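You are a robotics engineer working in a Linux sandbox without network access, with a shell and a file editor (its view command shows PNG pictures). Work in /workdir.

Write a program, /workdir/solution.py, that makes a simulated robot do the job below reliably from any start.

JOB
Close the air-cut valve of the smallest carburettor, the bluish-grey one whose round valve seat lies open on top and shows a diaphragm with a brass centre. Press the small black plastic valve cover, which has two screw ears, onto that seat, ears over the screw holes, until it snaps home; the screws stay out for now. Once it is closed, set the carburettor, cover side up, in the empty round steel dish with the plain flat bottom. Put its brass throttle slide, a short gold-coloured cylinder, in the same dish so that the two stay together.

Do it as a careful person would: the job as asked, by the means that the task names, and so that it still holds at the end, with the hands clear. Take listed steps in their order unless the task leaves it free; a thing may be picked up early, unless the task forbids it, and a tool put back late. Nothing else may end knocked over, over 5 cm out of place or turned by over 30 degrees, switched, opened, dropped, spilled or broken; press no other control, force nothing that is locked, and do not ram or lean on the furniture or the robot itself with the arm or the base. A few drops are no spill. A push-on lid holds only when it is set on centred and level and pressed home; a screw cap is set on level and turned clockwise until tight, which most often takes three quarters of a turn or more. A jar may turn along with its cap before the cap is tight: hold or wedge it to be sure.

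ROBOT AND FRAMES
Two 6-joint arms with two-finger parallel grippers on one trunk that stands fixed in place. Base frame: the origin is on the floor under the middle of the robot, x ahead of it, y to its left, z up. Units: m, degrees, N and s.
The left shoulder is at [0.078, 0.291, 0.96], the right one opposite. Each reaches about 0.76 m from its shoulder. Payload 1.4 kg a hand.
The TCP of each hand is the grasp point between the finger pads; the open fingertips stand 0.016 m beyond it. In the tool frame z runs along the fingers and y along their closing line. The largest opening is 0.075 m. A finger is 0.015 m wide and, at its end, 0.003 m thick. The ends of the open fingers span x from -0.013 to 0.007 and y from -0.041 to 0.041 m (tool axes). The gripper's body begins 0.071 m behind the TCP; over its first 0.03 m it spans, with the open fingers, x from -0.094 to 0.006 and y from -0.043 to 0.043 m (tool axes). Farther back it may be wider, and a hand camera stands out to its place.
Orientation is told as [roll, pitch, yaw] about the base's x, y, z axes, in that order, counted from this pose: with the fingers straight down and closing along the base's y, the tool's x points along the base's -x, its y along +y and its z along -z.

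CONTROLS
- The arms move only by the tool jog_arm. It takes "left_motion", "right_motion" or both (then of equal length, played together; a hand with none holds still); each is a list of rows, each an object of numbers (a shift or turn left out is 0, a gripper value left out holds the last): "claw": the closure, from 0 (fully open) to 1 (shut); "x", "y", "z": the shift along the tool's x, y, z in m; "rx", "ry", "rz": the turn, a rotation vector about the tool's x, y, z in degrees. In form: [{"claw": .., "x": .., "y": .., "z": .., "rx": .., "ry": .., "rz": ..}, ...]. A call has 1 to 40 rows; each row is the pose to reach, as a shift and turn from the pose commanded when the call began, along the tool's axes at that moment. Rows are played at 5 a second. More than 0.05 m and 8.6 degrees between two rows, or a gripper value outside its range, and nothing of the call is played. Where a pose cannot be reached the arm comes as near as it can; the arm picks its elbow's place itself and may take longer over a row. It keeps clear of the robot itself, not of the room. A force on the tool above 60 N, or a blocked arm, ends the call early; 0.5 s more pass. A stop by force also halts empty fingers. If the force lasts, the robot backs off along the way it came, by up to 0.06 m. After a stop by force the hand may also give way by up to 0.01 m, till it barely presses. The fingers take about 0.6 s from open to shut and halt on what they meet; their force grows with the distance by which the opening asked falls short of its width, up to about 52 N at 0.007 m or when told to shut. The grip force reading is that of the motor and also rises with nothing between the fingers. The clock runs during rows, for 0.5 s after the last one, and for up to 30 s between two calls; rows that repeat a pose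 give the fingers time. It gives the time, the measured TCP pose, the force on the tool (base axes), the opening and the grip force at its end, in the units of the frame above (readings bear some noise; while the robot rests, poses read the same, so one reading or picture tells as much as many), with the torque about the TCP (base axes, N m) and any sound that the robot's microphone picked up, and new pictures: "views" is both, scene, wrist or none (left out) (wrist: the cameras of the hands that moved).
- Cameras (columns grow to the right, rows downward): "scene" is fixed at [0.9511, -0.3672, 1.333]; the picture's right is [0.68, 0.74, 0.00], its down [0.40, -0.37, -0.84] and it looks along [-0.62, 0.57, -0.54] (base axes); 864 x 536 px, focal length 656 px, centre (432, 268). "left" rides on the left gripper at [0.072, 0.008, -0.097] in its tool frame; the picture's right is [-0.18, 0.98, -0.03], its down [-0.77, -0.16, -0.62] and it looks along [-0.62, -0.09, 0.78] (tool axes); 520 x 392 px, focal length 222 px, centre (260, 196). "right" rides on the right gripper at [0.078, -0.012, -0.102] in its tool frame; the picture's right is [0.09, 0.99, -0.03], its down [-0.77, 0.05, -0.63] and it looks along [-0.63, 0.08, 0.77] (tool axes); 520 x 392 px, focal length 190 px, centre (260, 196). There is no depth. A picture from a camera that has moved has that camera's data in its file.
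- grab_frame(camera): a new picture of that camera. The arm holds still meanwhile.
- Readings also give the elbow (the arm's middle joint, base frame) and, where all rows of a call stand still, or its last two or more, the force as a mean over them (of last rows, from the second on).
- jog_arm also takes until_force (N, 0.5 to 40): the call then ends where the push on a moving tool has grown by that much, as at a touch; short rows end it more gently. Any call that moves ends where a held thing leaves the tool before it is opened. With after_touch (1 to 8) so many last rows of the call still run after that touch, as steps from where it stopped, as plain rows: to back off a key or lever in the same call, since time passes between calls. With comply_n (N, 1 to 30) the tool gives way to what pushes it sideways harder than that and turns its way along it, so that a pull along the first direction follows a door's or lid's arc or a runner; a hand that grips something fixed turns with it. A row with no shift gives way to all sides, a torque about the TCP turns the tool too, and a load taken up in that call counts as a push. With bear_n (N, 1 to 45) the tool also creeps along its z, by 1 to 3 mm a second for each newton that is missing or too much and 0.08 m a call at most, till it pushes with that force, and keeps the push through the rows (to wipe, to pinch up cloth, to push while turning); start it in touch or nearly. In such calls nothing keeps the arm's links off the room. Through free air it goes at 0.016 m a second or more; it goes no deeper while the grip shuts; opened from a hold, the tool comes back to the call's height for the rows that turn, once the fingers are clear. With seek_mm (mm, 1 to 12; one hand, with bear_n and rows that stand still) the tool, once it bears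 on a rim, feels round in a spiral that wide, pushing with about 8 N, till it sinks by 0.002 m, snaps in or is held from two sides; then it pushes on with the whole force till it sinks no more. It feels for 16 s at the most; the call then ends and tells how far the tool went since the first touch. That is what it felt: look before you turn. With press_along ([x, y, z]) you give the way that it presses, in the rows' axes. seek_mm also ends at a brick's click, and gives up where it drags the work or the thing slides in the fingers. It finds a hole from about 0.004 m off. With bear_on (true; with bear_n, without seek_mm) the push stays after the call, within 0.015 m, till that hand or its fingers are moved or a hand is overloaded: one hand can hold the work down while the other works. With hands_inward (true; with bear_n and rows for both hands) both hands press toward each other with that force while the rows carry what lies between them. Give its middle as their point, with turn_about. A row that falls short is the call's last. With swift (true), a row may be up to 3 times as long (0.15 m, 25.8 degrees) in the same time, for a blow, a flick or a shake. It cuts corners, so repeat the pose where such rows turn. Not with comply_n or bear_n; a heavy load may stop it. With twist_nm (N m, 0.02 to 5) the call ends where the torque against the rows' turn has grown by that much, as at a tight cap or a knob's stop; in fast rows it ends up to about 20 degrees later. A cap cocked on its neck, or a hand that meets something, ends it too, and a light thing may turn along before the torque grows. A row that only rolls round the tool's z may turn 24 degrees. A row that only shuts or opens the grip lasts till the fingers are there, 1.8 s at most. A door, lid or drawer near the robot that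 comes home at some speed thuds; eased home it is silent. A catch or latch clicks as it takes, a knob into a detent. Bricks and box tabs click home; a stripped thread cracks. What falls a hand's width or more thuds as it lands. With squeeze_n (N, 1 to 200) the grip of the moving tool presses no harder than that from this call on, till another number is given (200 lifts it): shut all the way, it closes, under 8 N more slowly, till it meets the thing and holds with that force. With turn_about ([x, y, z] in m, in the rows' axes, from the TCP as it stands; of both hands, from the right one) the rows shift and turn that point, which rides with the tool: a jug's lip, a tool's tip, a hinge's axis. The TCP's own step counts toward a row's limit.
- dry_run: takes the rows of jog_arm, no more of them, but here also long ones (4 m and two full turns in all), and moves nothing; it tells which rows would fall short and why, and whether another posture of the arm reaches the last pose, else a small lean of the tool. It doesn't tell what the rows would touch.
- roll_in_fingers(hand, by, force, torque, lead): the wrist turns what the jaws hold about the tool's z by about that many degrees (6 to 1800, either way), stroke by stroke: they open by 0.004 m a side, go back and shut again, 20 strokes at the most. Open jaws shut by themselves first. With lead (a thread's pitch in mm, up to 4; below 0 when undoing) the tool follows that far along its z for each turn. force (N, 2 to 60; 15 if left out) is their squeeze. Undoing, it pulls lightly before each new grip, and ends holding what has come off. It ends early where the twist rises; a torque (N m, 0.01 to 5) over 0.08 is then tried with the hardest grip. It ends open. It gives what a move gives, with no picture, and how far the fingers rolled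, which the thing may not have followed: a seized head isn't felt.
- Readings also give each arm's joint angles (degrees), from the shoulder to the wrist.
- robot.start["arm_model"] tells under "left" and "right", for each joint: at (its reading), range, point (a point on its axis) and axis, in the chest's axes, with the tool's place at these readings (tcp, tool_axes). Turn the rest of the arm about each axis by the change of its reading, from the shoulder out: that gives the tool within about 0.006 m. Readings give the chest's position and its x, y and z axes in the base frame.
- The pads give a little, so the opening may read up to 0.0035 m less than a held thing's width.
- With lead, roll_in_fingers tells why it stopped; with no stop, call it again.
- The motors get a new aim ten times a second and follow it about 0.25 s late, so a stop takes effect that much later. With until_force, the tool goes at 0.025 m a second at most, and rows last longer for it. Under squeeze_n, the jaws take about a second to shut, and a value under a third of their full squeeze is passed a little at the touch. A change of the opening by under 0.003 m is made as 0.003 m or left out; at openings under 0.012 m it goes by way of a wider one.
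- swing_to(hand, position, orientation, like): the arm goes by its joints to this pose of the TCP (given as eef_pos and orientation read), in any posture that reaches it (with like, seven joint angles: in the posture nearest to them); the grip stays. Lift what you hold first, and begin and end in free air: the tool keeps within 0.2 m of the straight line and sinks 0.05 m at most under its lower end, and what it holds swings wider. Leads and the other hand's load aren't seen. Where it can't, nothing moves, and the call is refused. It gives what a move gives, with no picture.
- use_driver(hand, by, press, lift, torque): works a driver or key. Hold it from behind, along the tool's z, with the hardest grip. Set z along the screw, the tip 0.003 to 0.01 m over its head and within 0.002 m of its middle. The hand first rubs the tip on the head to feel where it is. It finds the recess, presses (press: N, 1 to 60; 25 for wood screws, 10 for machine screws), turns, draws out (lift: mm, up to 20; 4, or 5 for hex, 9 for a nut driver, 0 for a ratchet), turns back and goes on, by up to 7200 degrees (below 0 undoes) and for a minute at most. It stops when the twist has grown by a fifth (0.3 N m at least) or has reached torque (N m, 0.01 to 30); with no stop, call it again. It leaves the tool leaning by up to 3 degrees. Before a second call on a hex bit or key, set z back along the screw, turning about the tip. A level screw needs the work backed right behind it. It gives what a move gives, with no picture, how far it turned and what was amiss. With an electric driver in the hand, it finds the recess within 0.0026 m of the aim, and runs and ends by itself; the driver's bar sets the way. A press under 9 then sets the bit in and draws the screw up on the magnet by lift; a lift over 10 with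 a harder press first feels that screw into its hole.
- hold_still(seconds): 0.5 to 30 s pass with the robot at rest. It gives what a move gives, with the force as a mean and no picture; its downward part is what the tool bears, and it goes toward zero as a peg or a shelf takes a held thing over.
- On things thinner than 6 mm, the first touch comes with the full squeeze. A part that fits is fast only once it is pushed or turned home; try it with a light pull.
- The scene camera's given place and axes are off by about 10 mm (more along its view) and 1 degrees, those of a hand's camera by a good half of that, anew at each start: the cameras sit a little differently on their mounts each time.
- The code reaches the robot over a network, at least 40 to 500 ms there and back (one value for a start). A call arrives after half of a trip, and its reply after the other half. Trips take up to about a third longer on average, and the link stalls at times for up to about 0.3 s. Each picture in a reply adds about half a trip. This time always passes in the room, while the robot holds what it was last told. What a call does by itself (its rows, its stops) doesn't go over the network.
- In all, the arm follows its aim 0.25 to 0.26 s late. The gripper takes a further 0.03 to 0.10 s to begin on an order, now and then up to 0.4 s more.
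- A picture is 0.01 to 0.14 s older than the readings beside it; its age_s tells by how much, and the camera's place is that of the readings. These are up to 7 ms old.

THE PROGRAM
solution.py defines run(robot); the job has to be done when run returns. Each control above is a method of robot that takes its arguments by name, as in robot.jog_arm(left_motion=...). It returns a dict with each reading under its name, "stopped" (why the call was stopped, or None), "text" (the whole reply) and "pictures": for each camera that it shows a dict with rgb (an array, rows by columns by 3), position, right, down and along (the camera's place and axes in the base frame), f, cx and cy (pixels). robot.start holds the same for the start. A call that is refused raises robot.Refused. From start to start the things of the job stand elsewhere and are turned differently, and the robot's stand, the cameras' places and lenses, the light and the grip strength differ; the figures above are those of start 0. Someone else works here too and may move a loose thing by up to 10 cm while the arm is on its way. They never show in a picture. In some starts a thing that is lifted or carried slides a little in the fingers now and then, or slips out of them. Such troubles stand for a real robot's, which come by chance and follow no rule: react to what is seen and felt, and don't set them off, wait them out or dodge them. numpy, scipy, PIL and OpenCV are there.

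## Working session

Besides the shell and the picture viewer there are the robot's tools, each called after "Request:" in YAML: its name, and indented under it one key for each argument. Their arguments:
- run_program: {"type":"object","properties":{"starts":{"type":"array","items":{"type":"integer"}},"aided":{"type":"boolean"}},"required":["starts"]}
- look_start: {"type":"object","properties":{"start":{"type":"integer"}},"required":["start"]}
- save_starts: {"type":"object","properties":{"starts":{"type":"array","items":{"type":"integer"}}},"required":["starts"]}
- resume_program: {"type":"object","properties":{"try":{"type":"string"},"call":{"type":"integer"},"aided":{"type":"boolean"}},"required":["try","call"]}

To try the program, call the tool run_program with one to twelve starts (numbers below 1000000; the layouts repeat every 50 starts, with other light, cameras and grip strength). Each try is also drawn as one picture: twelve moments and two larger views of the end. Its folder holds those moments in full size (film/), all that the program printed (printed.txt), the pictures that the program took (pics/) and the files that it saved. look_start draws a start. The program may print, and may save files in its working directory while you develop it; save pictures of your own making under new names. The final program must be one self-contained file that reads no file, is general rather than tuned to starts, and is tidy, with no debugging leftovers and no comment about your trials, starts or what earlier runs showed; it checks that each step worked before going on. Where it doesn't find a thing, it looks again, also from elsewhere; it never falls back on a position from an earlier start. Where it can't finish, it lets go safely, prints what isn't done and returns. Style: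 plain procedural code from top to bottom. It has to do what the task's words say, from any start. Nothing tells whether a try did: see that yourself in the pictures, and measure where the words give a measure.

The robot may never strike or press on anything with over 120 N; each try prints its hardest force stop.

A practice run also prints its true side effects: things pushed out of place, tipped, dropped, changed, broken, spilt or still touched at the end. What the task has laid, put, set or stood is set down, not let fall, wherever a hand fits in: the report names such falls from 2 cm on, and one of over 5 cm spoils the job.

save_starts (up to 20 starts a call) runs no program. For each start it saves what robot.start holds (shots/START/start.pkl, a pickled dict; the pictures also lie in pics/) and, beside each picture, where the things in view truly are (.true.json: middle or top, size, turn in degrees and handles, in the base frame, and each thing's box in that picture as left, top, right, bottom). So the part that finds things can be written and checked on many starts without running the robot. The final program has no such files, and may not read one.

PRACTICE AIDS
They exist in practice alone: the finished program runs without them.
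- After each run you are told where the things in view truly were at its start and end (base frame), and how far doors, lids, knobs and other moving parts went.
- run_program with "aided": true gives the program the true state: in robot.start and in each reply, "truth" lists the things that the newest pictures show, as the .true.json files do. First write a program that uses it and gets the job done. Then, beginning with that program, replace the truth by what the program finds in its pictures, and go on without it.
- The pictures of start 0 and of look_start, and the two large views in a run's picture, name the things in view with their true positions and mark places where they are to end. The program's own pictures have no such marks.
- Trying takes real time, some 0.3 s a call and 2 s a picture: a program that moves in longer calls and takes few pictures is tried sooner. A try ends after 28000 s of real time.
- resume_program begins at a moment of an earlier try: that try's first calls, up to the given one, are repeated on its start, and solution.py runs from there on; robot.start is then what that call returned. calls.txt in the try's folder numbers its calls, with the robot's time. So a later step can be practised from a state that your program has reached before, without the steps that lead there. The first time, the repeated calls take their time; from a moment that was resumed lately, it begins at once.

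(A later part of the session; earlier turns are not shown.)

```bash
cd /workdir && wc -l src/*.py && cat b.sh && cat src/a_geometry.py src/b_cameras.py
```

```text
  172 src/a_geometry.py
  245 src/b_cameras.py
  165 src/c_motion.py
  297 src/d_finding.py
  185 src/e_looking.py
  167 src/f_planning.py
  173 src/g_handling.py
   67 src/z_run.py
 1471 total
#!/bin/sh
cat /workdir/src/[a-y]*.py "${1:-/workdir/src/z_run.py}" /workdir/dev/tail.py > /workdir/solution.py && python -m py_compile /workdir/solution.py
"""Close the small carburettor's air-cut valve, then put it and its throttle slide in the dish.

Lengths are in mm and angles in degrees. A pose is a 4 x 4 matrix (or a stack of them) in the
bench frame: the base frame raised to the bench top. A place is (x, y, yaw) on the bench.
"""
from itertools import product
from types import SimpleNamespace as Record

import cv2
import numpy as np
from scipy import sparse
from scipy.spatial.transform import Rotation


# ---------------------------------------------------------------- poses and arm kinematics

X, Y, Z = 0, 1, 2
UPPER_ARM, FOREARM, WRIST, ELBOW_KINK = 264.0, 252.24, 74.0, 13.76
JOINT_LOW = np.array([-140, -88, 4, -88, -88, -118])
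JOINT_HIGH = np.array([140, 118, 161, 88, 88, 118])


def shift(x, y, z):
    offset = np.stack(np.broadcast_arrays(x, y, z), -1)
    pose = np.zeros(offset.shape[:-1] + (4, 4)) + np.eye(4)
    pose[..., :3, 3] = offset
    return pose


def turn(axis, degrees):
    angle = np.radians(degrees)
    pose = np.zeros(angle.shape + (4, 4)) + np.eye(4)
    i, j = (axis + 1) % 3, (axis + 2) % 3
    pose[..., i, i] = pose[..., j, j] = np.cos(angle)
    pose[..., j, i], pose[..., i, j] = np.sin(angle), -np.sin(angle)
    return pose


def from_vector(vector):
    """The pose for a shift and a rotation vector, given as six numbers."""
    pose = shift(*np.moveaxis(vector[..., :3], -1, 0))
    pose[..., :3, :3] = Rotation.from_rotvec(vector[..., 3:], degrees=True).as_matrix()
    return pose


def to_vector(pose):
    rotation = Rotation.from_matrix(pose[..., :3, :3]).as_rotvec(degrees=True)
    return np.concatenate([pose[..., :3, 3], rotation], -1)


def invert(pose):
    return np.linalg.inv(pose)


def apply(pose, points):
    return points @ np.swapaxes(pose[..., :3, :3], -1, -2) + pose[..., None, :3, 3]


def pose_of(place, height=0.0):
    place = np.asarray(place, float)
    return shift(place[..., 0], place[..., 1], height) @ turn(Z, place[..., 2])


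def place_of(pose):
    return np.array([pose[X, 3], pose[Y, 3], np.degrees(np.arctan2(pose[Y, 0], pose[X, 0]))])


def raised(pose, height):
    return shift(0, 0, height) @ pose


def wrap(degrees):
    return (degrees + 180) % 360 - 180


def length(vector):
    return np.linalg.norm(vector, axis=-1)


def apart(first, second):
    """The level distance between places or points."""
    return length(np.subtract(first, second)[..., :2])


def link_poses(side, joints):
    """Shoulder, elbow, wrist and tool in the base frame; side is 1 (left) or -1 (right)."""
    q = np.moveaxis(joints, -1, 0)
    shoulder = shift(60, 300 * side, 960) @ turn(Z, q[0]) @ shift(20, 0, 0)
    elbow = shoulder @ turn(Y, q[1]) @ shift(0, 0, UPPER_ARM)
    wrist = elbow @ turn(Y, q[2]) @ shift(0, 0, FOREARM)
    tool = (wrist @ turn(Y, q[3] + ELBOW_KINK) @ shift(0, 0, WRIST)
            @ turn(X, q[4]) @ turn(Z, q[5]) @ shift(44, 0, 166.3))
    return shoulder, elbow, wrist, tool


def forward(side, joints):
    return link_poses(side, joints)[-1]


def inverse(side, pose):
    """Joint angles for a tool pose in the base frame; beyond reach the arm stretches toward it."""
    axes = np.moveaxis(pose[..., :3, :], (-1, -2), (0, 1))
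    x, y, z = axes[3] - 166.3 * axes[Z] - 44 * axes[X]
    x, y, z = x - 60, y - 300 * side, z - 960
    swing = np.arctan2(y, x)
    outward = axes[:, X] * np.cos(swing) + axes[:, Y] * np.sin(swing)
    sideways = axes[:, Y] * np.cos(swing) - axes[:, X] * np.sin(swing)
    pitch = np.arctan2(outward[Z], axes[Z, Z]) % (2 * np.pi)
    out, up = np.hypot(x, y) - 20 - WRIST * np.sin(pitch), z - WRIST * np.cos(pitch)
    cosine = (out ** 2 + up ** 2 - UPPER_ARM ** 2 - FOREARM ** 2) / (2 * UPPER_ARM * FOREARM)
    elbow = np.arccos(np.clip(cosine, -1, 0.985))
    shoulder = np.arctan2(out, up) - np.arctan2(FOREARM * np.sin(elbow),
                                                UPPER_ARM + FOREARM * np.cos(elbow))
    return np.degrees(np.stack([swing, shoulder, elbow,
                                pitch - shoulder - elbow - np.radians(ELBOW_KINK),
                                -np.arcsin(np.clip(sideways[Z], -1, 1)),
                                np.arctan2(sideways[X], sideways[Y])], -1))


def levers(side, joints, point):
    """Torque (N m) on each joint for one newton that pulls a tool-frame point down."""
    nudged = joints[..., None, :] + 0.01 * np.eye(7, 6)
    height = forward(side, nudged)[..., Z, :] @ [*point, 1]
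    return (height[..., 6:] - height[..., :6]) / np.radians(10)


def joint_margin(joints):
    """How far a posture stays from the joints' ends and from a stretched elbow."""
    room = np.minimum(joints - JOINT_LOW - [0, 0, 8, 0, 0, 0], JOINT_HIGH - joints)
    return room.min(-1)


def body_margin(side, joints):
    """How far the hand's camera and rail stay out of the zone round the cross-bar and arm bases."""
    corners = np.array([(85, 0, -120), (-20, 90, -70), (-20, -90, -70)])
    x, y, z = np.moveaxis(apply(forward(side, joints), corners), -1, 0)
    from_bar = length(np.maximum(np.stack([x - 150, abs(y) - 480, z - 850], -1), 0))
    return np.minimum(from_bar, np.hypot(x - 60, abs(y) - 300) - 65).min(-1) - 31


# ---------------------------------------------------------------- shapes

def box(xs, ys, zs):
    return np.array(list(product(xs, ys, zs)), float)


def disc(x, y, radius, *heights):
    angle = np.radians(np.arange(0, 360, 10))
    return np.array([(x + radius * np.cos(a), y + radius * np.sin(a), z)
                     for a in angle for z in heights])


def finger(sign, width, part=slice(0, 3)):
    """Corners of a finger in the tool frame, from its tip to its root."""
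    sections = [((-6, 7), (0, 2.5), [16]), ((-25, 7), (0, 7), [-4]), ((-80, 7), (0, 25), [-62])]
    corners = np.vstack([box(*section) for section in sections[part]])
    return (corners + [0, width / 2, 0]) * [1, sign, 1]


def hand_parts(width):
    half = max(48, width / 2 + 27)
    return [finger(1, width), finger(-1, width), box((-95, 7), (-half, half), (-125, -60))]


def arm_parts(arm):
    """Generous hulls round an arm's links and hand."""
    *joints, tool = raised(np.array(link_poses(arm.side, arm.joints)), -ROUGH_BENCH)
    shoulder, elbow, wrist = apply(np.array(joints), box((-55, 55), (-50, 50), (-45, 45)))
    hand = apply(tool, np.vstack([box((-110, 110), (-70, 70), (-60, -150)), box([0], (-50, 50), [30])]))
    return [np.vstack(ends) for ends in ((shoulder, elbow), (elbow, wrist), (wrist, hand))]


# ---------------------------------------------------------------- pictures

def project(view, points):
    """Pixel coordinates of bench-frame points."""
    local = (points - view.pose[:3, 3]) @ view.pose[:3, :3]
    return view.centre + view.focal * local[..., :2] / np.maximum(local[..., 2:], 1)


def paint(canvas, corners, value):
    """Fill the convex hull of some (column, row) points."""
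    hull = cv2.convexHull(np.round(np.clip(corners, -9000, 9000) * 16).astype(np.int32))
    cv2.fillConvexPoly(canvas, hull, value, shift=4)


def level_grid(middle, half, step, height=0.0):
    """Points on a level plane; x runs along the rows and y down the columns."""
    counts = np.round(np.divide(half, (step, step)))
    x, y = np.meshgrid(*(np.arange(-n, n + 1) * step + at for n, at in zip(counts, middle)))
    return np.dstack([x, y, np.full(x.shape, height)])


def sample(view, image, grid):
    return cv2.remap(np.float32(image), np.float32(project(view, grid)), None, cv2.INTER_LINEAR)


def blur(image, sigma):
    return cv2.GaussianBlur(np.float32(image), (0, 0), sigma)


def camera_pose(picture):
    pose = shift(*np.multiply(picture['position'], 1000))
    axes = np.stack([picture['right'], picture['down'], picture['along']], 1)
    pose[:3, :3] = Rotation.from_matrix(axes).as_matrix()
    return pose


def make_view(picture, arm=None):
    """A picture's channels: warmth is red over blue, tone is low only for what is dark and cold."""
    rgb = np.asarray(picture['rgb'], np.float32)
    grey = np.log(rgb.mean(2) + 20) - 5
    smooth = blur(rgb, 0.7) + 12
    warmth = np.log(smooth[..., 0] / smooth[..., 2])
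    warmth -= np.percentile(warmth[grey <= np.percentile(grey, 12)], 35)
    warmth = np.clip(warmth, -0.05, 0.4)
    edges = np.minimum(5 * np.hypot(*np.gradient(blur(grey, 0.7))), 0.5)
    view = Record(arm=arm, free=np.ones(grey.shape, np.uint8), slip=np.zeros(6), tips=[],
                  focal=picture['f'], centre=np.array([picture['cx'], picture['cy']]) - 0.5,
                  given=raised(camera_pose(picture), -ROUGH_BENCH), doubt=np.repeat([14, 0.8], 3))
    view.grey, view.warmth, view.tone, view.edges = np.float16([grey, warmth, grey + 2 * warmth, edges])
    if arm:
        view.joints, view.width, view.doubt = arm.joints, arm.width, np.repeat([0.5, 0.13], 3)
        view.pose = arm.mount
        blank_out(view, hand_parts(arm.width))
    return view


def blank_out(view, parts):
    for part in parts:
        paint(view.free, project(view, part), 0)
    view.free = cv2.erode(view.free, np.ones((3, 3)))


def best(finds):
    """Of some tuples, the one that begins with the highest score."""
    return max(finds, key=lambda find: find[0])


def peak(scores):
    """Value and position (last axis first, between the samples) of an array's highest point."""
    index = np.array(np.unravel_index(scores.argmax(), scores.shape))
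    position = index.astype(float)
    for axis, step in enumerate(np.eye(scores.ndim, dtype=int)):
        if 0 < index[axis] < scores.shape[axis] - 1:
            before, at, after = (scores[tuple(index + k * step)] for k in (-1, 0, 1))
            position[axis] += (after - before) / (4 * at - 2 * before - 2 * after + 1e-9)
    return scores.max(), position[::-1]


def find_fingertips(view):
    """Note where the two fingertips show, as pairs of a tool-frame point and its pixel."""
    in_tool = Record(pose=view.arm.mount, centre=view.centre, focal=view.focal)
    half, reach, fine = 14, 26, 8
    for sign in (1, -1):
        tip = np.array([7, sign * view.width / 2, 16])
        pixel = project(in_tool, tip)
        canvas = np.ones((fine * (2 * half + 1),) * 2, np.float32)
        corners = project(in_tool, finger(sign, view.width, slice(0, 2)))
        paint(canvas, (corners - pixel + half + 0.5) * fine - 0.5, 0)
        template = cv2.resize(canvas, None, fx=1 / fine, fy=1 / fine, interpolation=cv2.INTER_AREA)
        near = cv2.dilate(1 - np.round(template), np.ones((9, 9)))
        patch = cv2.getRectSubPix(np.float32(view.grey), (2 * (half + reach) + 1,) * 2, pixel)
        scores = cv2.matchTemplate(patch, blur(template, 0.7), cv2.TM_CCOEFF_NORMED, mask=near)
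        score, position = peak(np.nan_to_num(scores, posinf=0))
        if score > 0.85:
            view.tips.append((tip, pixel + position - reach))


# ---------------------------------------------------------------- self-calibration

ROUGH_BENCH = 780
USUAL_SAG = np.array([0, 0.07, 0.03, 0.3, 0.43, 0])
PLAY = np.array([0.14, 0.1, 0.1, 0.1, 0.07, 0])
DRIFT_BY_WRIST_ZERO, MOST_DRIFT = np.array([4, 0, -0.5, 0, 0, 0]), 8.6
ERROR_DOUBT = np.tile([0.7, 0.7, 0.7, 3.5, 3.5, 3.5,      # the joints' zeros
                       4, 4, 10, 0.6, 0.6, 0.6,           # the camera on its bracket
                       2, 2, 15, 0.2, 0.2, 0.2,           # the arm's base against the bench
                       3, 3, 2.5, 0.4, 1.2, 1.2,          # the drift of the readings' frame
                       0.01, 0.05, 0.05, 0.1, 0.1, 0.01,  # sag, degrees per N m
                       0.2, 0.4, 0.2, 0.1, 0.1, 0.05], 2)  # the joints' scales, per cent


def find_marks(view):
    """Spots in the bench top's mottling: their sight lines, places on the bench and descriptors."""
    eye, along = view.pose[:3, 3], view.pose[:3, 2]
    middle = eye + along * min(eye[Z] / max(-along[Z], 0.1), 250 if view.arm else 1500)
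    half = 320 if view.arm else 520
    layers = np.dstack([view.grey, view.warmth, view.free])
    grey, warmth, free = cv2.split(sample(view, layers, level_grid(middle, half, 1)))
    detail = np.clip(128 + 560 * (blur(grey, 0.8) - blur(grey, 12)), 0, 255).astype(np.uint8)
    usable = cv2.erode(np.uint8((blur(warmth, 2) > 0.12) & (free > 0.99)), np.ones((13, 13)))
    spots, looks = cv2.SIFT_create(contrastThreshold=0.02).detectAndCompute(detail, usable)
    best = np.argsort([-spot.response for spot in spots])[:1800 if view.arm else 4000]
    view.marks = np.array([spots[i].pt for i in best]).reshape(-1, 2) - 0.25 - half + middle[:2]
    view.looks = np.uint8(looks[best]) if len(best) else None
    pixels = project(view, np.pad(view.marks, ((0, 0), (0, 1))))
    view.rays = np.c_[(pixels - view.centre) / view.focal, np.ones(len(pixels))]


def link_marks(job, view):
    """Pair the newest view's marks with those of the earlier views that overlap it most."""
    def squares(other):
        return {tuple(square) for square in other.marks // 25}

    newest, covered = len(job.views) - 1, squares(view)
    overlap = [len(covered & squares(other)) for other in job.views[:-1]]
    for index in np.argsort(overlap)[-6:]:
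        other = job.views[index]
        if overlap[index] < 8:
            continue
        twins = cv2.BFMatcher().knnMatch(np.float32(view.looks), np.float32(other.looks), k=2)
        pairs = np.array([(a.queryIdx, a.trainIdx) for a, b in twins
                          if a.distance < 0.78 * b.distance
                          and length(view.marks[a.queryIdx] - other.marks[a.trainIdx]) < 120])
        if len(pairs) < 15:
            continue
        _, agree = cv2.findHomography(view.marks[pairs[:, 0]], other.marks[pairs[:, 1]],
                                      cv2.RANSAC, 1.5)
        pairs = job.random.permutation(pairs[agree[:, 0] > 0])[:70]
        if len(pairs) >= 15:
            job.links += [(newest, index, *view.rays[a], *other.rays[b]) for a, b in pairs]


def joint_drift(arm, pose):
    """What it does to the joints that the readings' frame is off; near a stretched elbow it fades."""
    change = 100 * (inverse(arm.side, arm.drift @ pose) - inverse(arm.side, pose))
    return change / np.maximum(abs(change).max(-1, keepdims=True) / MOST_DRIFT, 1)


def joint_errors(arm, joints):
    """What the true joint angles have beyond the readings: zero, scale, sag, play and drift."""
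    weight = 12 * levers(arm.side, joints, (-30, 0, -100))
    return (arm.zero + arm.scale * (joints - [0, 35, 60, 55, 0, 0]) + arm.sag * weight
            + PLAY * np.tanh(weight / 0.05) + joint_drift(arm, forward(arm.side, joints)))


def true_pose(arm, joints):
    return arm.base @ forward(arm.side, joints + joint_errors(arm, joints))


def adopt(job, errors):
    """Put a set of the arms' and hand cameras' errors into effect; gives all views' poses."""
    job.errors = errors
    for arm, (zero, mount, base, drift, sag, scale) in zip(job.arms, errors.reshape(2, 6, 6)):
        foot, drift = shift(60, 300 * arm.side, 900), drift + zero[3] * DRIFT_BY_WRIST_ZERO
        arm.zero, arm.sag, arm.scale = zero, sag + USUAL_SAG, scale / 100
        arm.mount = arm.given_mount @ from_vector(mount)
        arm.base = raised(foot @ from_vector(base) @ invert(foot), -ROUGH_BENCH)
        arm.drift = foot @ from_vector(drift / 100) @ invert(foot)
        views = [view for view in job.views if view.arm is arm]
        joints = np.reshape([view.joints for view in views], (-1, 6))
        for view, pose in zip(views, true_pose(arm, joints) @ arm.mount):
            view.given = pose
    poses = np.array([view.given for view in job.views])
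    poses = poses @ from_vector(np.array([view.slip for view in job.views]))
    for view, pose in zip(job.views, poses):
        view.pose = pose
    return poses


def calibrate(job, rounds):
    """Adjust the errors and every view's own small slip till marks and fingertips agree."""
    links = np.reshape(job.links, (-1, 8))
    ends = links[:, :2].astype(int).T
    tips = [(view, *seen) for view in job.views for seen in view.tips]
    count = len(job.errors)
    doubt = np.concatenate([ERROR_DOUBT] + [view.doubt for view in job.views])

    def landing(poses, end):
        pose = poses[ends[end]]
        ray = np.einsum('nij,nj->ni', pose[:, :3, :3], links[:, 2 + 3 * end:5 + 3 * end])
        ray *= pose[:, Z, 3:] / np.maximum(-ray[:, 2:], 0.05)
        return pose[:, :2, 3] + ray[:, :2], np.minimum(length(ray), 400)[:, None]

    def gap(first, second):
        return ((first[0] - second[0]) * 1000 / (first[1] + second[1])).ravel()

    def tip_gap():
        return np.ravel([project(Record(**{**vars(view), 'pose': view.arm.mount}), tip) - pixel
                         for view, tip, pixel in tips]) / 0.4

    for remaining in reversed(range(rounds)):
        errors, columns, nudge = job.errors, [], 1e-4
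        for change in np.vstack([np.eye(count) * nudge, np.zeros(count)]):
            poses = adopt(job, errors + change)
            landed = landing(poses, 0), landing(poses, 1)
            columns.append(np.r_[gap(*landed), tip_gap()])
        misfit = columns.pop()
        rows = np.arange(2 * len(links))
        by_slip = sparse.csr_matrix((len(misfit), 6 * len(poses)))
        for axis, end in product(range(6), range(2)):
            moved = list(landed)
            moved[end] = landing(poses @ from_vector(np.eye(6)[axis] * nudge), end)
            where = rows, np.repeat(6 * ends[end] + axis, 2)
            by_slip += sparse.csr_matrix((gap(*moved) - misfit[rows], where), by_slip.shape)
        slopes = sparse.hstack([sparse.csr_matrix((columns - misfit).T), by_slip]).tocsr() / nudge
        tolerance = 1.5 * 1.5 ** remaining
        weight = np.repeat(1 / (1 + (length(misfit.reshape(-1, 2)) / tolerance) ** 2), 2)
        values = np.concatenate([errors] + [view.slip for view in job.views])
        normal = (slopes.T @ sparse.diags(weight) @ slopes).toarray() + np.diag(doubt ** -2)
        values -= np.linalg.solve(normal, slopes.T @ (weight * misfit) + values / doubt ** 2)
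        for view, slip in zip(job.views, values[count:].reshape(-1, 6)):
            view.slip = slip
        adopt(job, values[:count])


def add_view(job, picture, arm=None):
    view = make_view(picture, arm)
    job.views.append(view)
    adopt(job, job.errors)
    blank_out(view, [part for other in job.arms if not arm for part in arm_parts(other)])
    find_marks(view)
    link_marks(job, view)
    return view
```

```bash
cd /workdir && cat src/c_motion.py src/d_finding.py
```

```text
# ---------------------------------------------------------------- moving the arms

DEAD_BAND = np.array([0.34, 0.7, 0.2, 0.25, 0.36, 0.33])
STIFFNESS = np.radians([75, 75, 75, 12, 12, 12])
TRAVEL_HEIGHT = 80
OPEN = 75
TIP = (0, 0, 16)


class Trouble(Exception):
    """A step didn't go as planned; the work has to be looked at afresh."""


def read_pose(reply, name):
    pose = shift(*np.multiply(reply[name + '_eef_pos'], 1000))
    pose[:3, :3] = Rotation.from_euler('xyz', reply[name + '_orientation'], degrees=True).as_matrix()
    return pose @ turn(Y, 180)


def read(job, reply):
    for arm in job.arms:
        joints = inverse(arm.side, read_pose(reply, arm.name))
        joints[0] = np.clip(arm.joints[0], joints[0] - PLAY[0], joints[0] + PLAY[0])
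        arm.joints, arm.width = joints, reply[arm.name + '_gripper_width'] * 1000
    for line in reply['text'].splitlines():
        if line.startswith('heard') and ('snap' in line or 'pop' in line):
            job.snapped = line.rfind('snap') > line.rfind('pop')


def tool_pose(arm):
    return arm.trim @ true_pose(arm, arm.joints)


def rough_joints(arm, poses):
    """A quick estimate of the readings for many tool poses, whether in reach or not."""
    poses = invert(arm.base) @ poses
    return inverse(arm.side, poses) - arm.zero - joint_drift(arm, poses)


def joints_for(arm, pose):
    """The readings at which the tool truly has this pose, as far as the joints' ranges allow."""
    true = inverse(arm.side, invert(arm.trim @ arm.base) @ pose)
    readings = true
    for _ in range(8):
        readings = 0.3 * readings + 0.7 * (true - joint_errors(arm, readings))
    return np.clip(readings, JOINT_LOW + 1, JOINT_HIGH - 1)


def command(job, arm, postures):
    """Play a series of commanded postures as rows of jog_arm."""
    for first in range(0, len(postures), 40):
        batch = np.clip(postures[first:first + 40], JOINT_LOW, JOINT_HIGH)
        steps = to_vector(invert(forward(arm.side, arm.command)) @ forward(arm.side, batch))
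        steps[:, :3] /= 1000
        rows = [dict(zip(('x', 'y', 'z', 'rx', 'ry', 'rz'), step)) for step in steps.tolist()]
        reply = job.robot.jog_arm(**{arm.name + '_motion': rows})
        read(job, reply)
        arm.command = batch[-1]
        if reply['stopped'] or 'out of reach' in reply['text']:
            arm.command = arm.aim = arm.joints
            raise Trouble(reply['stopped'] or 'a pose was out of reach')


def follow(job, arm, path, pace, press=0.0):
    """Go along a path of readings at pace mm a row, at its end pressing down with some newtons.

    The joints are springs with friction, so each is led by its dead band and held against its load.
    """
    path = np.vstack([arm.aim, path])
    poses = forward(arm.side, path)
    steps = to_vector(invert(poses[:-1]) @ poses[1:])
    way = np.r_[0, np.cumsum(np.maximum(length(steps[:, :3]), 4.5 * length(steps[:, 3:])) + 1e-6)]
    count = int(way[-1] / pace) + 3
    speed = np.minimum(np.minimum(np.arange(1, count + 1), np.arange(count, 0, -1)), 3)
    shares = np.cumsum(np.r_[speed, 0]) / speed.sum()
    postures = np.stack([np.interp(shares * way[-1], way, joint) for joint in path.T], 1)
    for posture, step in zip(postures, np.diff(postures, axis=0, prepend=path[:1])):
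        arm.lead = np.clip(arm.lead + step / 0.1, -1, 1)
        posture += arm.lead * DEAD_BAND
    postures += (press * shares[:, None] - arm.load) * levers(arm.side, postures, TIP) / STIFFNESS
    lead_in = np.linspace(arm.command, postures[0], 2 + int(abs(postures[0] - arm.command).sum() / 4))
    command(job, arm, np.vstack([lead_in[1:-1], postures]))
    arm.aim = path[-1]


def move(job, arm, pose, pace=8, press=0.0):
    """Go to a pose in a straight line."""
    start = arm.trim @ true_pose(arm, arm.aim)
    line = start @ from_vector(np.linspace(0, to_vector(invert(start) @ pose), 16)[1:])
    follow(job, arm, joints_for(arm, line), pace, press)


def offset(pose, wanted):
    """How the fingertips stand off from a wanted pose, a degree of turn counting as half a mm."""
    turned = to_vector(invert(wanted) @ pose)[..., 3:]
    return np.concatenate([(pose - wanted)[..., :3, :] @ [*TIP, 1], turned / 2], -1)


def settle(job, arm, pose, tolerance):
    """Creep onto a pose in free air, sparing the shoulder, which sticks the most."""
    ease = np.array([1, 0.25, 0.6, 1, 0.5, 1])
    pose = arm.trim @ true_pose(arm, joints_for(arm, pose))
    for attempt in range(14 if tolerance < 2 else 4):
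        error = offset(tool_pose(arm), pose)
        if length(error) < tolerance * 1.07 ** attempt:
            break
        nudged = arm.trim @ true_pose(arm, arm.joints + np.diag(ease) / 100)
        slopes = (offset(nudged, pose) - error) * 100
        step = -ease * np.linalg.solve(slopes @ slopes.T + 0.1 * np.eye(6), slopes @ error)
        if arm.load:
            give = np.sum(levers(arm.side, arm.joints, TIP) ** 2 / STIFFNESS) * np.radians(1000)
            excess = error[Z] - np.clip(error[Z], -2, 2)
            arm.load = np.clip(arm.load - 0.6 * excess / give, 2.3, 5)
        arm.aim, arm.lead = arm.joints, np.zeros(6)
        follow(job, arm, arm.joints + step, 4)


def set_fingers(job, arm, width, **options):
    rows = [{'claw': float(np.clip(1 - width / OPEN, 0, 1))}]
    read(job, job.robot.jog_arm(**{arm.name + '_motion': rows}, **options))


def hand_points(width):
    """Points on the fingers, the gripper's body and the camera with its stalk, in the tool frame."""
    points = [[TIP], box((-95, -45, 7), (-46, 0, 46), (-70, -95)), box((-75, -13), (-30, 30), [-170]),
              apply(shift(85, 0, -120) @ turn(Y, -38), box(*[(-16, 0, 16)] * 3)),
              box((10, 30, 50), [0], [-112])]
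    for sign in (1, -1):
        tip, middle, root = finger(sign, width).reshape(3, 4, 3)
        points += [*np.linspace(tip, middle, 4)[:-1], *np.linspace(middle, root, 9)]
    return np.vstack(points)


def travel(job, arm, pose):
    """Take the empty hand to a pose by its joints, over the top of everything on the bench."""
    goal = joints_for(arm, pose)
    path = np.linspace(arm.joints, goal, 30)
    for _ in range(30):
        low = apply(true_pose(arm, path), hand_points(arm.width))[..., Z].min(1) < TRAVEL_HEIGHT
        path[low, 1] -= 1
        path[body_margin(arm.side, path) < 0, 2] -= 1
    follow(job, arm, np.vstack([path, goal]), 28)


def park(job, arm):
    """Take a hand up and out to its own side, where its commanded pose is also set afresh."""
    if arm.parked:
        return
    rest = np.array([40.0 * arm.side, 0, 72, 84, 0, 0])
    travel(job, arm, true_pose(arm, rest))
    pose = forward(arm.side, rest) @ turn(Y, 180)
    read(job, job.robot.swing_to(
        hand=arm.name, position=(pose[:3, 3] / 1000).tolist(), like=[-40, 0, 0, 86, 84, 90, 0],
        orientation=Rotation.from_matrix(pose[:3, :3]).as_euler('xyz', degrees=True).tolist()))
    arm.command, arm.aim, arm.parked = rest, rest, True


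def call_up(job, arm):
    """Leave the bench to one arm."""
    for other in job.arms:
        if other is not arm:
            park(job, other)
    arm.parked = False


# ---------------------------------------------------------------- the things, and finding them

SEAT = np.array([16.4, -34.4])
EARS = np.array([(13.4, -10.3), (-13.4, 10.3)])
LOBE = np.array([0, 17.5])
COVER_HOME = pose_of((*SEAT, -1), 46)
DISH_FLOOR = 14


def pattern(channel, margin, *patches, striped=False, within=('bench', 'dish')):
    """What a thing looks like in a channel: (corners, shade) patches, on shade 1 within a margin.

    A patch with no shade is left out of account.
    """
    return Record(channel=channel, margin=margin, patches=patches, striped=striped, within=within)


COVER_PARTS = [disc(0, 0, 13.5, 0, 4.5), disc(0, 0, 8, 0, 9), disc(*LOBE, 5, 0, 5),
               *(disc(*ear, 5, 0, 4) for ear in EARS)]
CARB_PARTS = [np.vstack([box((-21, 21), [24], (1, 42)), box((-18, 18), [46], (4, 39))]),
              box((-25, 25), (9, 27), (0, 44)), box((-34.5, -30), (-24, 8), (2, 40)),
              apply(turn(Y, 90), disc(-20.5, -8, 16.5, -22, 33)),
              apply(turn(X, 90), disc(0, 20.5, 13, 15, 49)), box((25, 35), (10, 14), (40, 44)),
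              disc(*SEAT, 13.3, 33, 47), disc(*SEAT + EARS[0], 4.4, 38, 47)]
SLIDE_PART = apply(turn(Y, 90), disc(-8.5, 0, 8.5, -18.5, 18.5))
FITTINGS = [(disc(-18.2, -19.2, 7, 45), 0.25), (disc(-8.6, -11.4, 5, 46), 0.3),
            (disc(-1.2, -2.4, 7, 48.5), 0.3), (disc(-18.2, -19.2, 4.8, 45), 0.7),
            (disc(-18.2, -19.2, 2.2, 45), 0), (disc(-8.6, -11.4, 2.8, 46), 0.75),
            (disc(-1.2, -2.4, 4.5, 48.5), 0.8)]
OPEN_SEAT = [*((disc(*SEAT + ear, 4.4, 46.7), 0.55) for ear in EARS),
             *((disc(*SEAT + ear, 2, 46.7), 0) for ear in EARS), (disc(*SEAT, 13.3, 46.7), 0.55),
             (disc(*SEAT, 11.3, 46.7), 0.2), (disc(*SEAT, 6, 46.7), 1)]
CLOSED_SEAT = [(apply(COVER_HOME, part), 0) for part in COVER_PARTS]
CARB_OUTLINE = [pattern('tone', 12, *((part, 0) for part in CARB_PARTS), within=['bench']),
                pattern('edges', 12, *((part, 2) for part in CARB_PARTS), within=['dish'])]
CARB_OPEN = [*CARB_OUTLINE, pattern('tone', 0, *FITTINGS, *OPEN_SEAT)]
CARB_CLOSED = [*CARB_OUTLINE, pattern('tone', 0, *FITTINGS, *CLOSED_SEAT)]
COVER_LOOKS = [pattern('tone', 4, *((part, 0) for part in COVER_PARTS),
                       *((disc(*ear, 1.8, 2), 0.5) for ear in EARS))]
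DISH_LOOKS = [pattern('warmth', 14, (disc(0, 0, 74, 42), 0)),
              pattern('edges', 7, (disc(0, 0, 76, 42), 2), (disc(0, 0, 71, 42), 1),
                      (disc(0, 0, 66, 42), None))]
SLIDE_LOOKS = [pattern('grey', 22, (SLIDE_PART, 2), striped=True, within=['bench']),
               pattern('edges', 22, (SLIDE_PART, 2), within=['bench']),
               pattern('warmth', 6, (SLIDE_PART, 2), within=['dish'])]
PAD_SKIN = 2.2
CHART_STEP = 4
CHART = level_grid((500, 0), (440, 1100), CHART_STEP)
FROM_SHOULDER = length(abs(CHART) - (60, 300, 0))


def hand_pose(x, y, z, heading, lean, back=0.0):
    """Tool pose with the fingertips' middle some way behind a point; leaning points them ahead."""
    return (shift(x, y, z + PAD_SKIN) @ turn(Z, heading) @ shift(-back, 0, 0)
            @ turn(Y, 180 - lean) @ shift(0, 0, -TIP[Z]))


def grip(pose, width, opening, cost=0.0, slack=6, bears=0.0, presses=False):
    """A way to hold a thing: the tool's pose in its frame and the width that the fingers meet.

    While they shut, they may bear on the bench with some newtons, so as not to ride over a low rim.
    """
    return Record(pose=pose, width=width, opening=opening, cost=cost, slack=slack, bears=bears,
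                  presses=presses)


def finger_span(lean, height):
    """How far a finger reaches behind and ahead of its tip's middle, up to a height above that."""
    lean = np.radians(lean)
    behind = 7 * np.cos(lean) + (height + 7 * np.sin(lean)) * max(np.tan(lean), 0)
    ahead = 6 * np.cos(lean) + (height - 6 * np.sin(lean)) * max(np.tan(np.pi / 4 - lean), 0)
    return behind, ahead


def carb_grips():
    """Behind the flange, which holds best, by the float bowl, or across the throat."""
    grips = []
    for lean in (37, 45, 52):
        grips.append(grip(hand_pose(-26.5, -8, 14, 0, lean, finger_span(lean, 30)[1]), 34, 52))
    for lean, height in ((15, 16), (25, 16), (35, 16), (45, 18), (52, 20), (58, 25)):
        pose = hand_pose(0, 18, height, -90, lean, finger_span(lean, 26)[1])
        grips.append(grip(pose, 49, OPEN, 0.6 + abs(lean - 35) / 60))
    for lean in (0, 10, 20):
        pose = hand_pose(0, 18, 16, 90, lean, -finger_span(lean, 26)[0])
        grips.append(grip(pose, 49, OPEN, 1))
    for lean, heading in product((0, 15, 30, 43, 52), (90, -90)):
        pose = hand_pose(-0.5, 0, 18, heading, lean, lean / 10)
        grips.append(grip(pose, 66, OPEN, 1 + (lean > 50)))
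    return grips


def carb_handles():
    """Holds that reach farther, but serve only to drag it: the seat's wall, the bowl's end."""
    return ([grip(hand_pose(*SEAT, 44, heading, lean, -5), 33, 56, abs(lean - 45) / 30, slack=14)
             for heading, lean in product(range(85, 196, 10), (45, 52, 58, 63))]
            + [grip(hand_pose(0, 34, 25, heading, 58), 43, 70, abs(heading + 90) / 20, slack=14)
               for heading in (-104, -90, -76)]
            + [grip(hand_pose(-29, -8, 25, heading, 58), 34, 52, abs(heading) / 20)
               for heading in (-8, 0, 8)])


def low_pose(heading, lean, height):
    """Tool pose over a low thing's middle, with the fingers' lowest corner at a height."""
    back = np.interp(lean, (0, 10, 20, 30, 46), (0, -1.5, -3.5, -4.5, -6))
    return hand_pose(0, 0, height + 7 * abs(np.sin(np.radians(lean))), heading, lean, back)


def cover_grips():
    """By the rim between the ears; only a fairly upright hand can press it home."""
    grips = []
    for skew, heading, lean in product((-12, 0, 12), (116, 296), (0, 10, 20, 30)):
        grips.append(grip(low_pose(heading + skew, lean, 0.4), 24.5, 41,
                          abs(skew) / 30 + (lean / 20) ** 2, slack=2, bears=lean / 20, presses=True))
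    for skew, heading, lean in product((-20, 0, 20), (116, 296), (0, 15, 30, 39, 46, 52)):
        grips.append(grip(low_pose(heading + skew, lean, 0.5), 25, 41,
                          abs(skew) / 30 + lean / 100, bears=lean / 20))
    return grips


def slide_grips():
    """Across it, also somewhat askew, or by its ends."""
    ways = (0, 16, 34, 0), (-22, 16, 38, 3), (22, 16, 38, 3), (90, 36, 52, 0.5)
    return [grip(low_pose(heading + flip, lean, 3), width, opening, cost + lean / 100)
            for (heading, width, opening, cost), flip, lean
            in product(ways, (0, 180), (0, 12, 24, 34, 43, 52))]


def make_things():
    """Size is the radius, level the height of what shows best, sure the score of a clear sighting."""
    things = [
        Record(name='dish', size=75, level=42, symmetry=1, grain=1.0, sure=0.53,
               guises=[DISH_LOOKS], parts=[disc(0, 0, 75, 0, 42)]),
        Record(name='carburettor', size=60, level=46, symmetry=360, grain=0.5, sure=0.62, weight=3,
               guises=[CARB_OPEN, CARB_CLOSED], parts=CARB_PARTS, grips=carb_grips()),
        Record(name='valve cover', size=23, level=3, symmetry=360, grain=0.3, sure=0.85, weight=0,
               guises=[COVER_LOOKS], parts=COVER_PARTS, grips=cover_grips()),
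        Record(name='throttle slide', size=21, level=8.5, symmetry=180, grain=0.35, sure=0.6,
               weight=0, guises=[SLIDE_LOOKS], parts=[SLIDE_PART], grips=slide_grips())]
    for thing in things:
        thing.looks, thing.place, thing.known, thing.doubted = thing.guises[0], None, False, np.inf
    return things


def footing(job, thing, place):
    """The height of what a thing rests on at a place: the bench, the dish's floor or the seat."""
    if thing is job.cover and job.carb.place is not None:
        seat = (resting(job, job.carb) @ COVER_HOME)[:3, 3]
        if length(place[:2] - seat[:2]) < 14:
            return seat[Z]
    if thing is job.dish or job.dish.place is None or length(place[:2] - job.dish.place[:2]) > 62:
        return 0
    return DISH_FLOOR


def resting(job, thing):
    return pose_of(thing.place, footing(job, thing, thing.place))


def sharpness(view, grid):
    """How well a view shows level points: best from near and from straight above."""
    sight = view.pose[:3, 3] - grid
    steepness = np.maximum(sight[..., Z], 0) / length(sight)
    return sample(view, view.free, grid) * (view.focal / length(sight)) ** 2 * steepness ** 3


def chart(views, channel, level):
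    """A channel averaged over some views, as a map of the bench."""
    grid, total, weights = CHART + [0, 0, level], 0, 1e-3
    for view in views:
        weight = sharpness(view, grid)
        total += weight * sample(view, blur(getattr(view, channel), 1), grid)
        weights += weight
    return total / weights


def cell(places):
    """The rows and columns of some places in such a map."""
    return tuple(np.int32((places[:, :2] - CHART[0, 0, :2]) / CHART_STEP).T[::-1])


def sketch(view, look, pose, grid, step):
    """A pattern as a view would show it on a level grid, and where it counts."""
    eye, level = view.pose[:3, 3], grid[0, 0, Z]
    shades, counts = np.full(grid.shape[:2], 100, np.uint8), np.zeros(grid.shape[:2], np.uint8)
    for corners, shade in look.patches:
        sight = apply(pose, corners) - eye
        spots = eye + sight * (level - eye[Z]) / np.minimum(sight[:, Z:], -1) - grid[0, 0]
        paint(counts, spots[:, :2] / step, 2 if shade is None else 1)
        if shade is not None:
            paint(shades, spots[:, :2] / step, 100 * shade)
    distance = cv2.distanceTransform(np.uint8(counts == 0), cv2.DIST_L2, 3)
    counts = (distance <= look.margin / step) & (counts < 2)
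    haze = 0.7 * length(eye - pose[:3, 3]) / view.focal / step
    return blur(shades, max(haze, 0.7)), np.float32(counts)


def likeness(image, free, shades, counts):
    """Correlation of a sketch with the free part of an image, for every shift of the sketch."""
    def total(layer, kernel):
        return cv2.matchTemplate(layer * free, kernel, cv2.TM_CCORR)

    shades = (shades - np.average(shades, weights=counts + 1e-9)) * counts
    area = total(free, counts) + 1
    mean = total(image, counts) / area
    spread = np.abs(total(image ** 2, counts) - area * mean ** 2) + counts.sum() * 0.04 ** 2
    return ((total(image, shades) - mean * total(free, shades))
            / np.sqrt(spread * np.sum(shades ** 2) + 1))


def stripes(image, yaw, step):
    """How strongly an image is striped along a direction."""
    down, right = np.gradient(image, step)
    slope = (right + 1j * down) * np.exp(-1j * np.radians(yaw))
    return blur(np.tanh(20 * (abs(slope.imag) - abs(slope.real))), 1.5 / step)


def match(views, thing, guess, reach, turns, step, height=0.0):
    """The score and place at which a thing best fits the three best views, near a guess."""
    looks = [look for look in thing.looks if ('dish' if height else 'bench') in look.within]
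    inner = level_grid(guess, thing.size + looks[0].margin + 3, step, thing.level + height)
    border = round(reach / step)
    outer = level_grid(guess, (len(inner) // 2 + border) * step, step, thing.level + height)
    core = level_grid(guess, thing.size, thing.size / 3, thing.level + height)
    weights = np.array([np.sqrt(sharpness(view, core)).mean() + 1e-6 for view in views])
    weights[np.argsort(-weights)[3:]] = 0
    scores = 0
    for (view, weight), look in product(zip(views, weights / weights.sum()), looks):
        if weight > 0:
            pixels = step * view.focal / length(view.pose[:3, 3] - core[3, 3])
            image = sample(view, blur(getattr(view, look.channel), 0.4 * pixels), outer)
            free = np.floor(sample(view, view.free, outer))
            scores += weight / len(looks) * np.array([
                likeness(stripes(image, yaw, step) if look.striped else image, free,
                         *sketch(view, look, pose_of((*guess[:2], yaw), height), inner, step))
                for yaw in guess[2] + turns])
    score, (x, y, index) = peak(scores)
    return score, np.add(guess, [(x - border) * step, (y - border) * step,
                                 np.interp(index, range(len(turns)), turns)])


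def refine(views, thing, guess, height=0.0):
    """The score and exact place of a thing that lies within some mm and degrees of a guess."""
    for reach, turns, step in (7, np.arange(-16, 17, 4), 2), (2, np.arange(-4, 5, 2), 1):
        score, guess = match(views, thing, guess, reach, turns[abs(turns) < thing.symmetry],
                             step * thing.grain, height)
    return score, guess


def recognise(job, views, thing, spot):
    """The score and place of a thing that may lie near a spot, turned any way.

    The dish is searched as a whole, and its reflections are allowed for in the score.
    """
    height = footing(job, thing, spot)
    reach, stride, step, allowance = 14 + thing.size / 4, 12, 4 * thing.grain, 1
    if height == DISH_FLOOR:
        spot = (*job.dish.place[:2], spot[2])
        reach, stride, step, allowance = 70 - 0.6 * thing.size, 8, 3 * thing.grain, 1.25
    _, place = match(views, thing, spot, reach, np.arange(0, thing.symmetry, stride), step, height)
    score, place = refine(views, thing, place, height)
    return score * allowance, place


def search(job, views, thing):
    """The places on the bench that look most like a thing, the best first."""
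    promise = (chart(views, 'edges', thing.level) if thing is not job.dish
               else (0.4 - chart(views, 'warmth', thing.level)) * job.bench)
    scale = 0.45 * thing.size / CHART_STEP
    promise = (blur(promise, scale) - blur(promise, 2 * scale)) * job.bench
    for other in others(job, thing):
        if other.size > thing.size and other is not job.dish:
            promise[length(CHART[..., :2] - other.place[:2]) < 0.6 * other.size] = 0
    finds = []
    for _ in range(4 if thing.size > 50 else 8):
        spot = CHART.reshape(-1, 3)[promise.argmax()]
        promise[length(CHART - spot) < 1.5 * thing.size] = 0
        finds.append(recognise(job, views, thing, spot))
    return [place for _, place in sorted(finds, key=lambda find: -find[0])]


def others(job, *things):
    return [other for other in job.things
            if other.place is not None and not any(other is thing for thing in things)]


def map_bench(job):
    """Note where the bench lies within reach, and how far each spot is from its edge."""
    warm = np.uint8(chart(job.views, 'warmth', 0) > 0.25)
    warm = cv2.morphologyEx(warm, cv2.MORPH_OPEN, np.ones((13, 13))) * (FROM_SHOULDER < 900)
    if not warm.any():
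        raise Trouble('the bench is not to be seen')
    bench = np.zeros(warm.shape, np.uint8)
    paint(bench, np.argwhere(warm)[:, ::-1], 1)
    job.bench = (bench > 0) & (FROM_SHOULDER < 780)
    job.from_edge = cv2.distanceTransform(bench, cv2.DIST_L2, 5) * CHART_STEP
```

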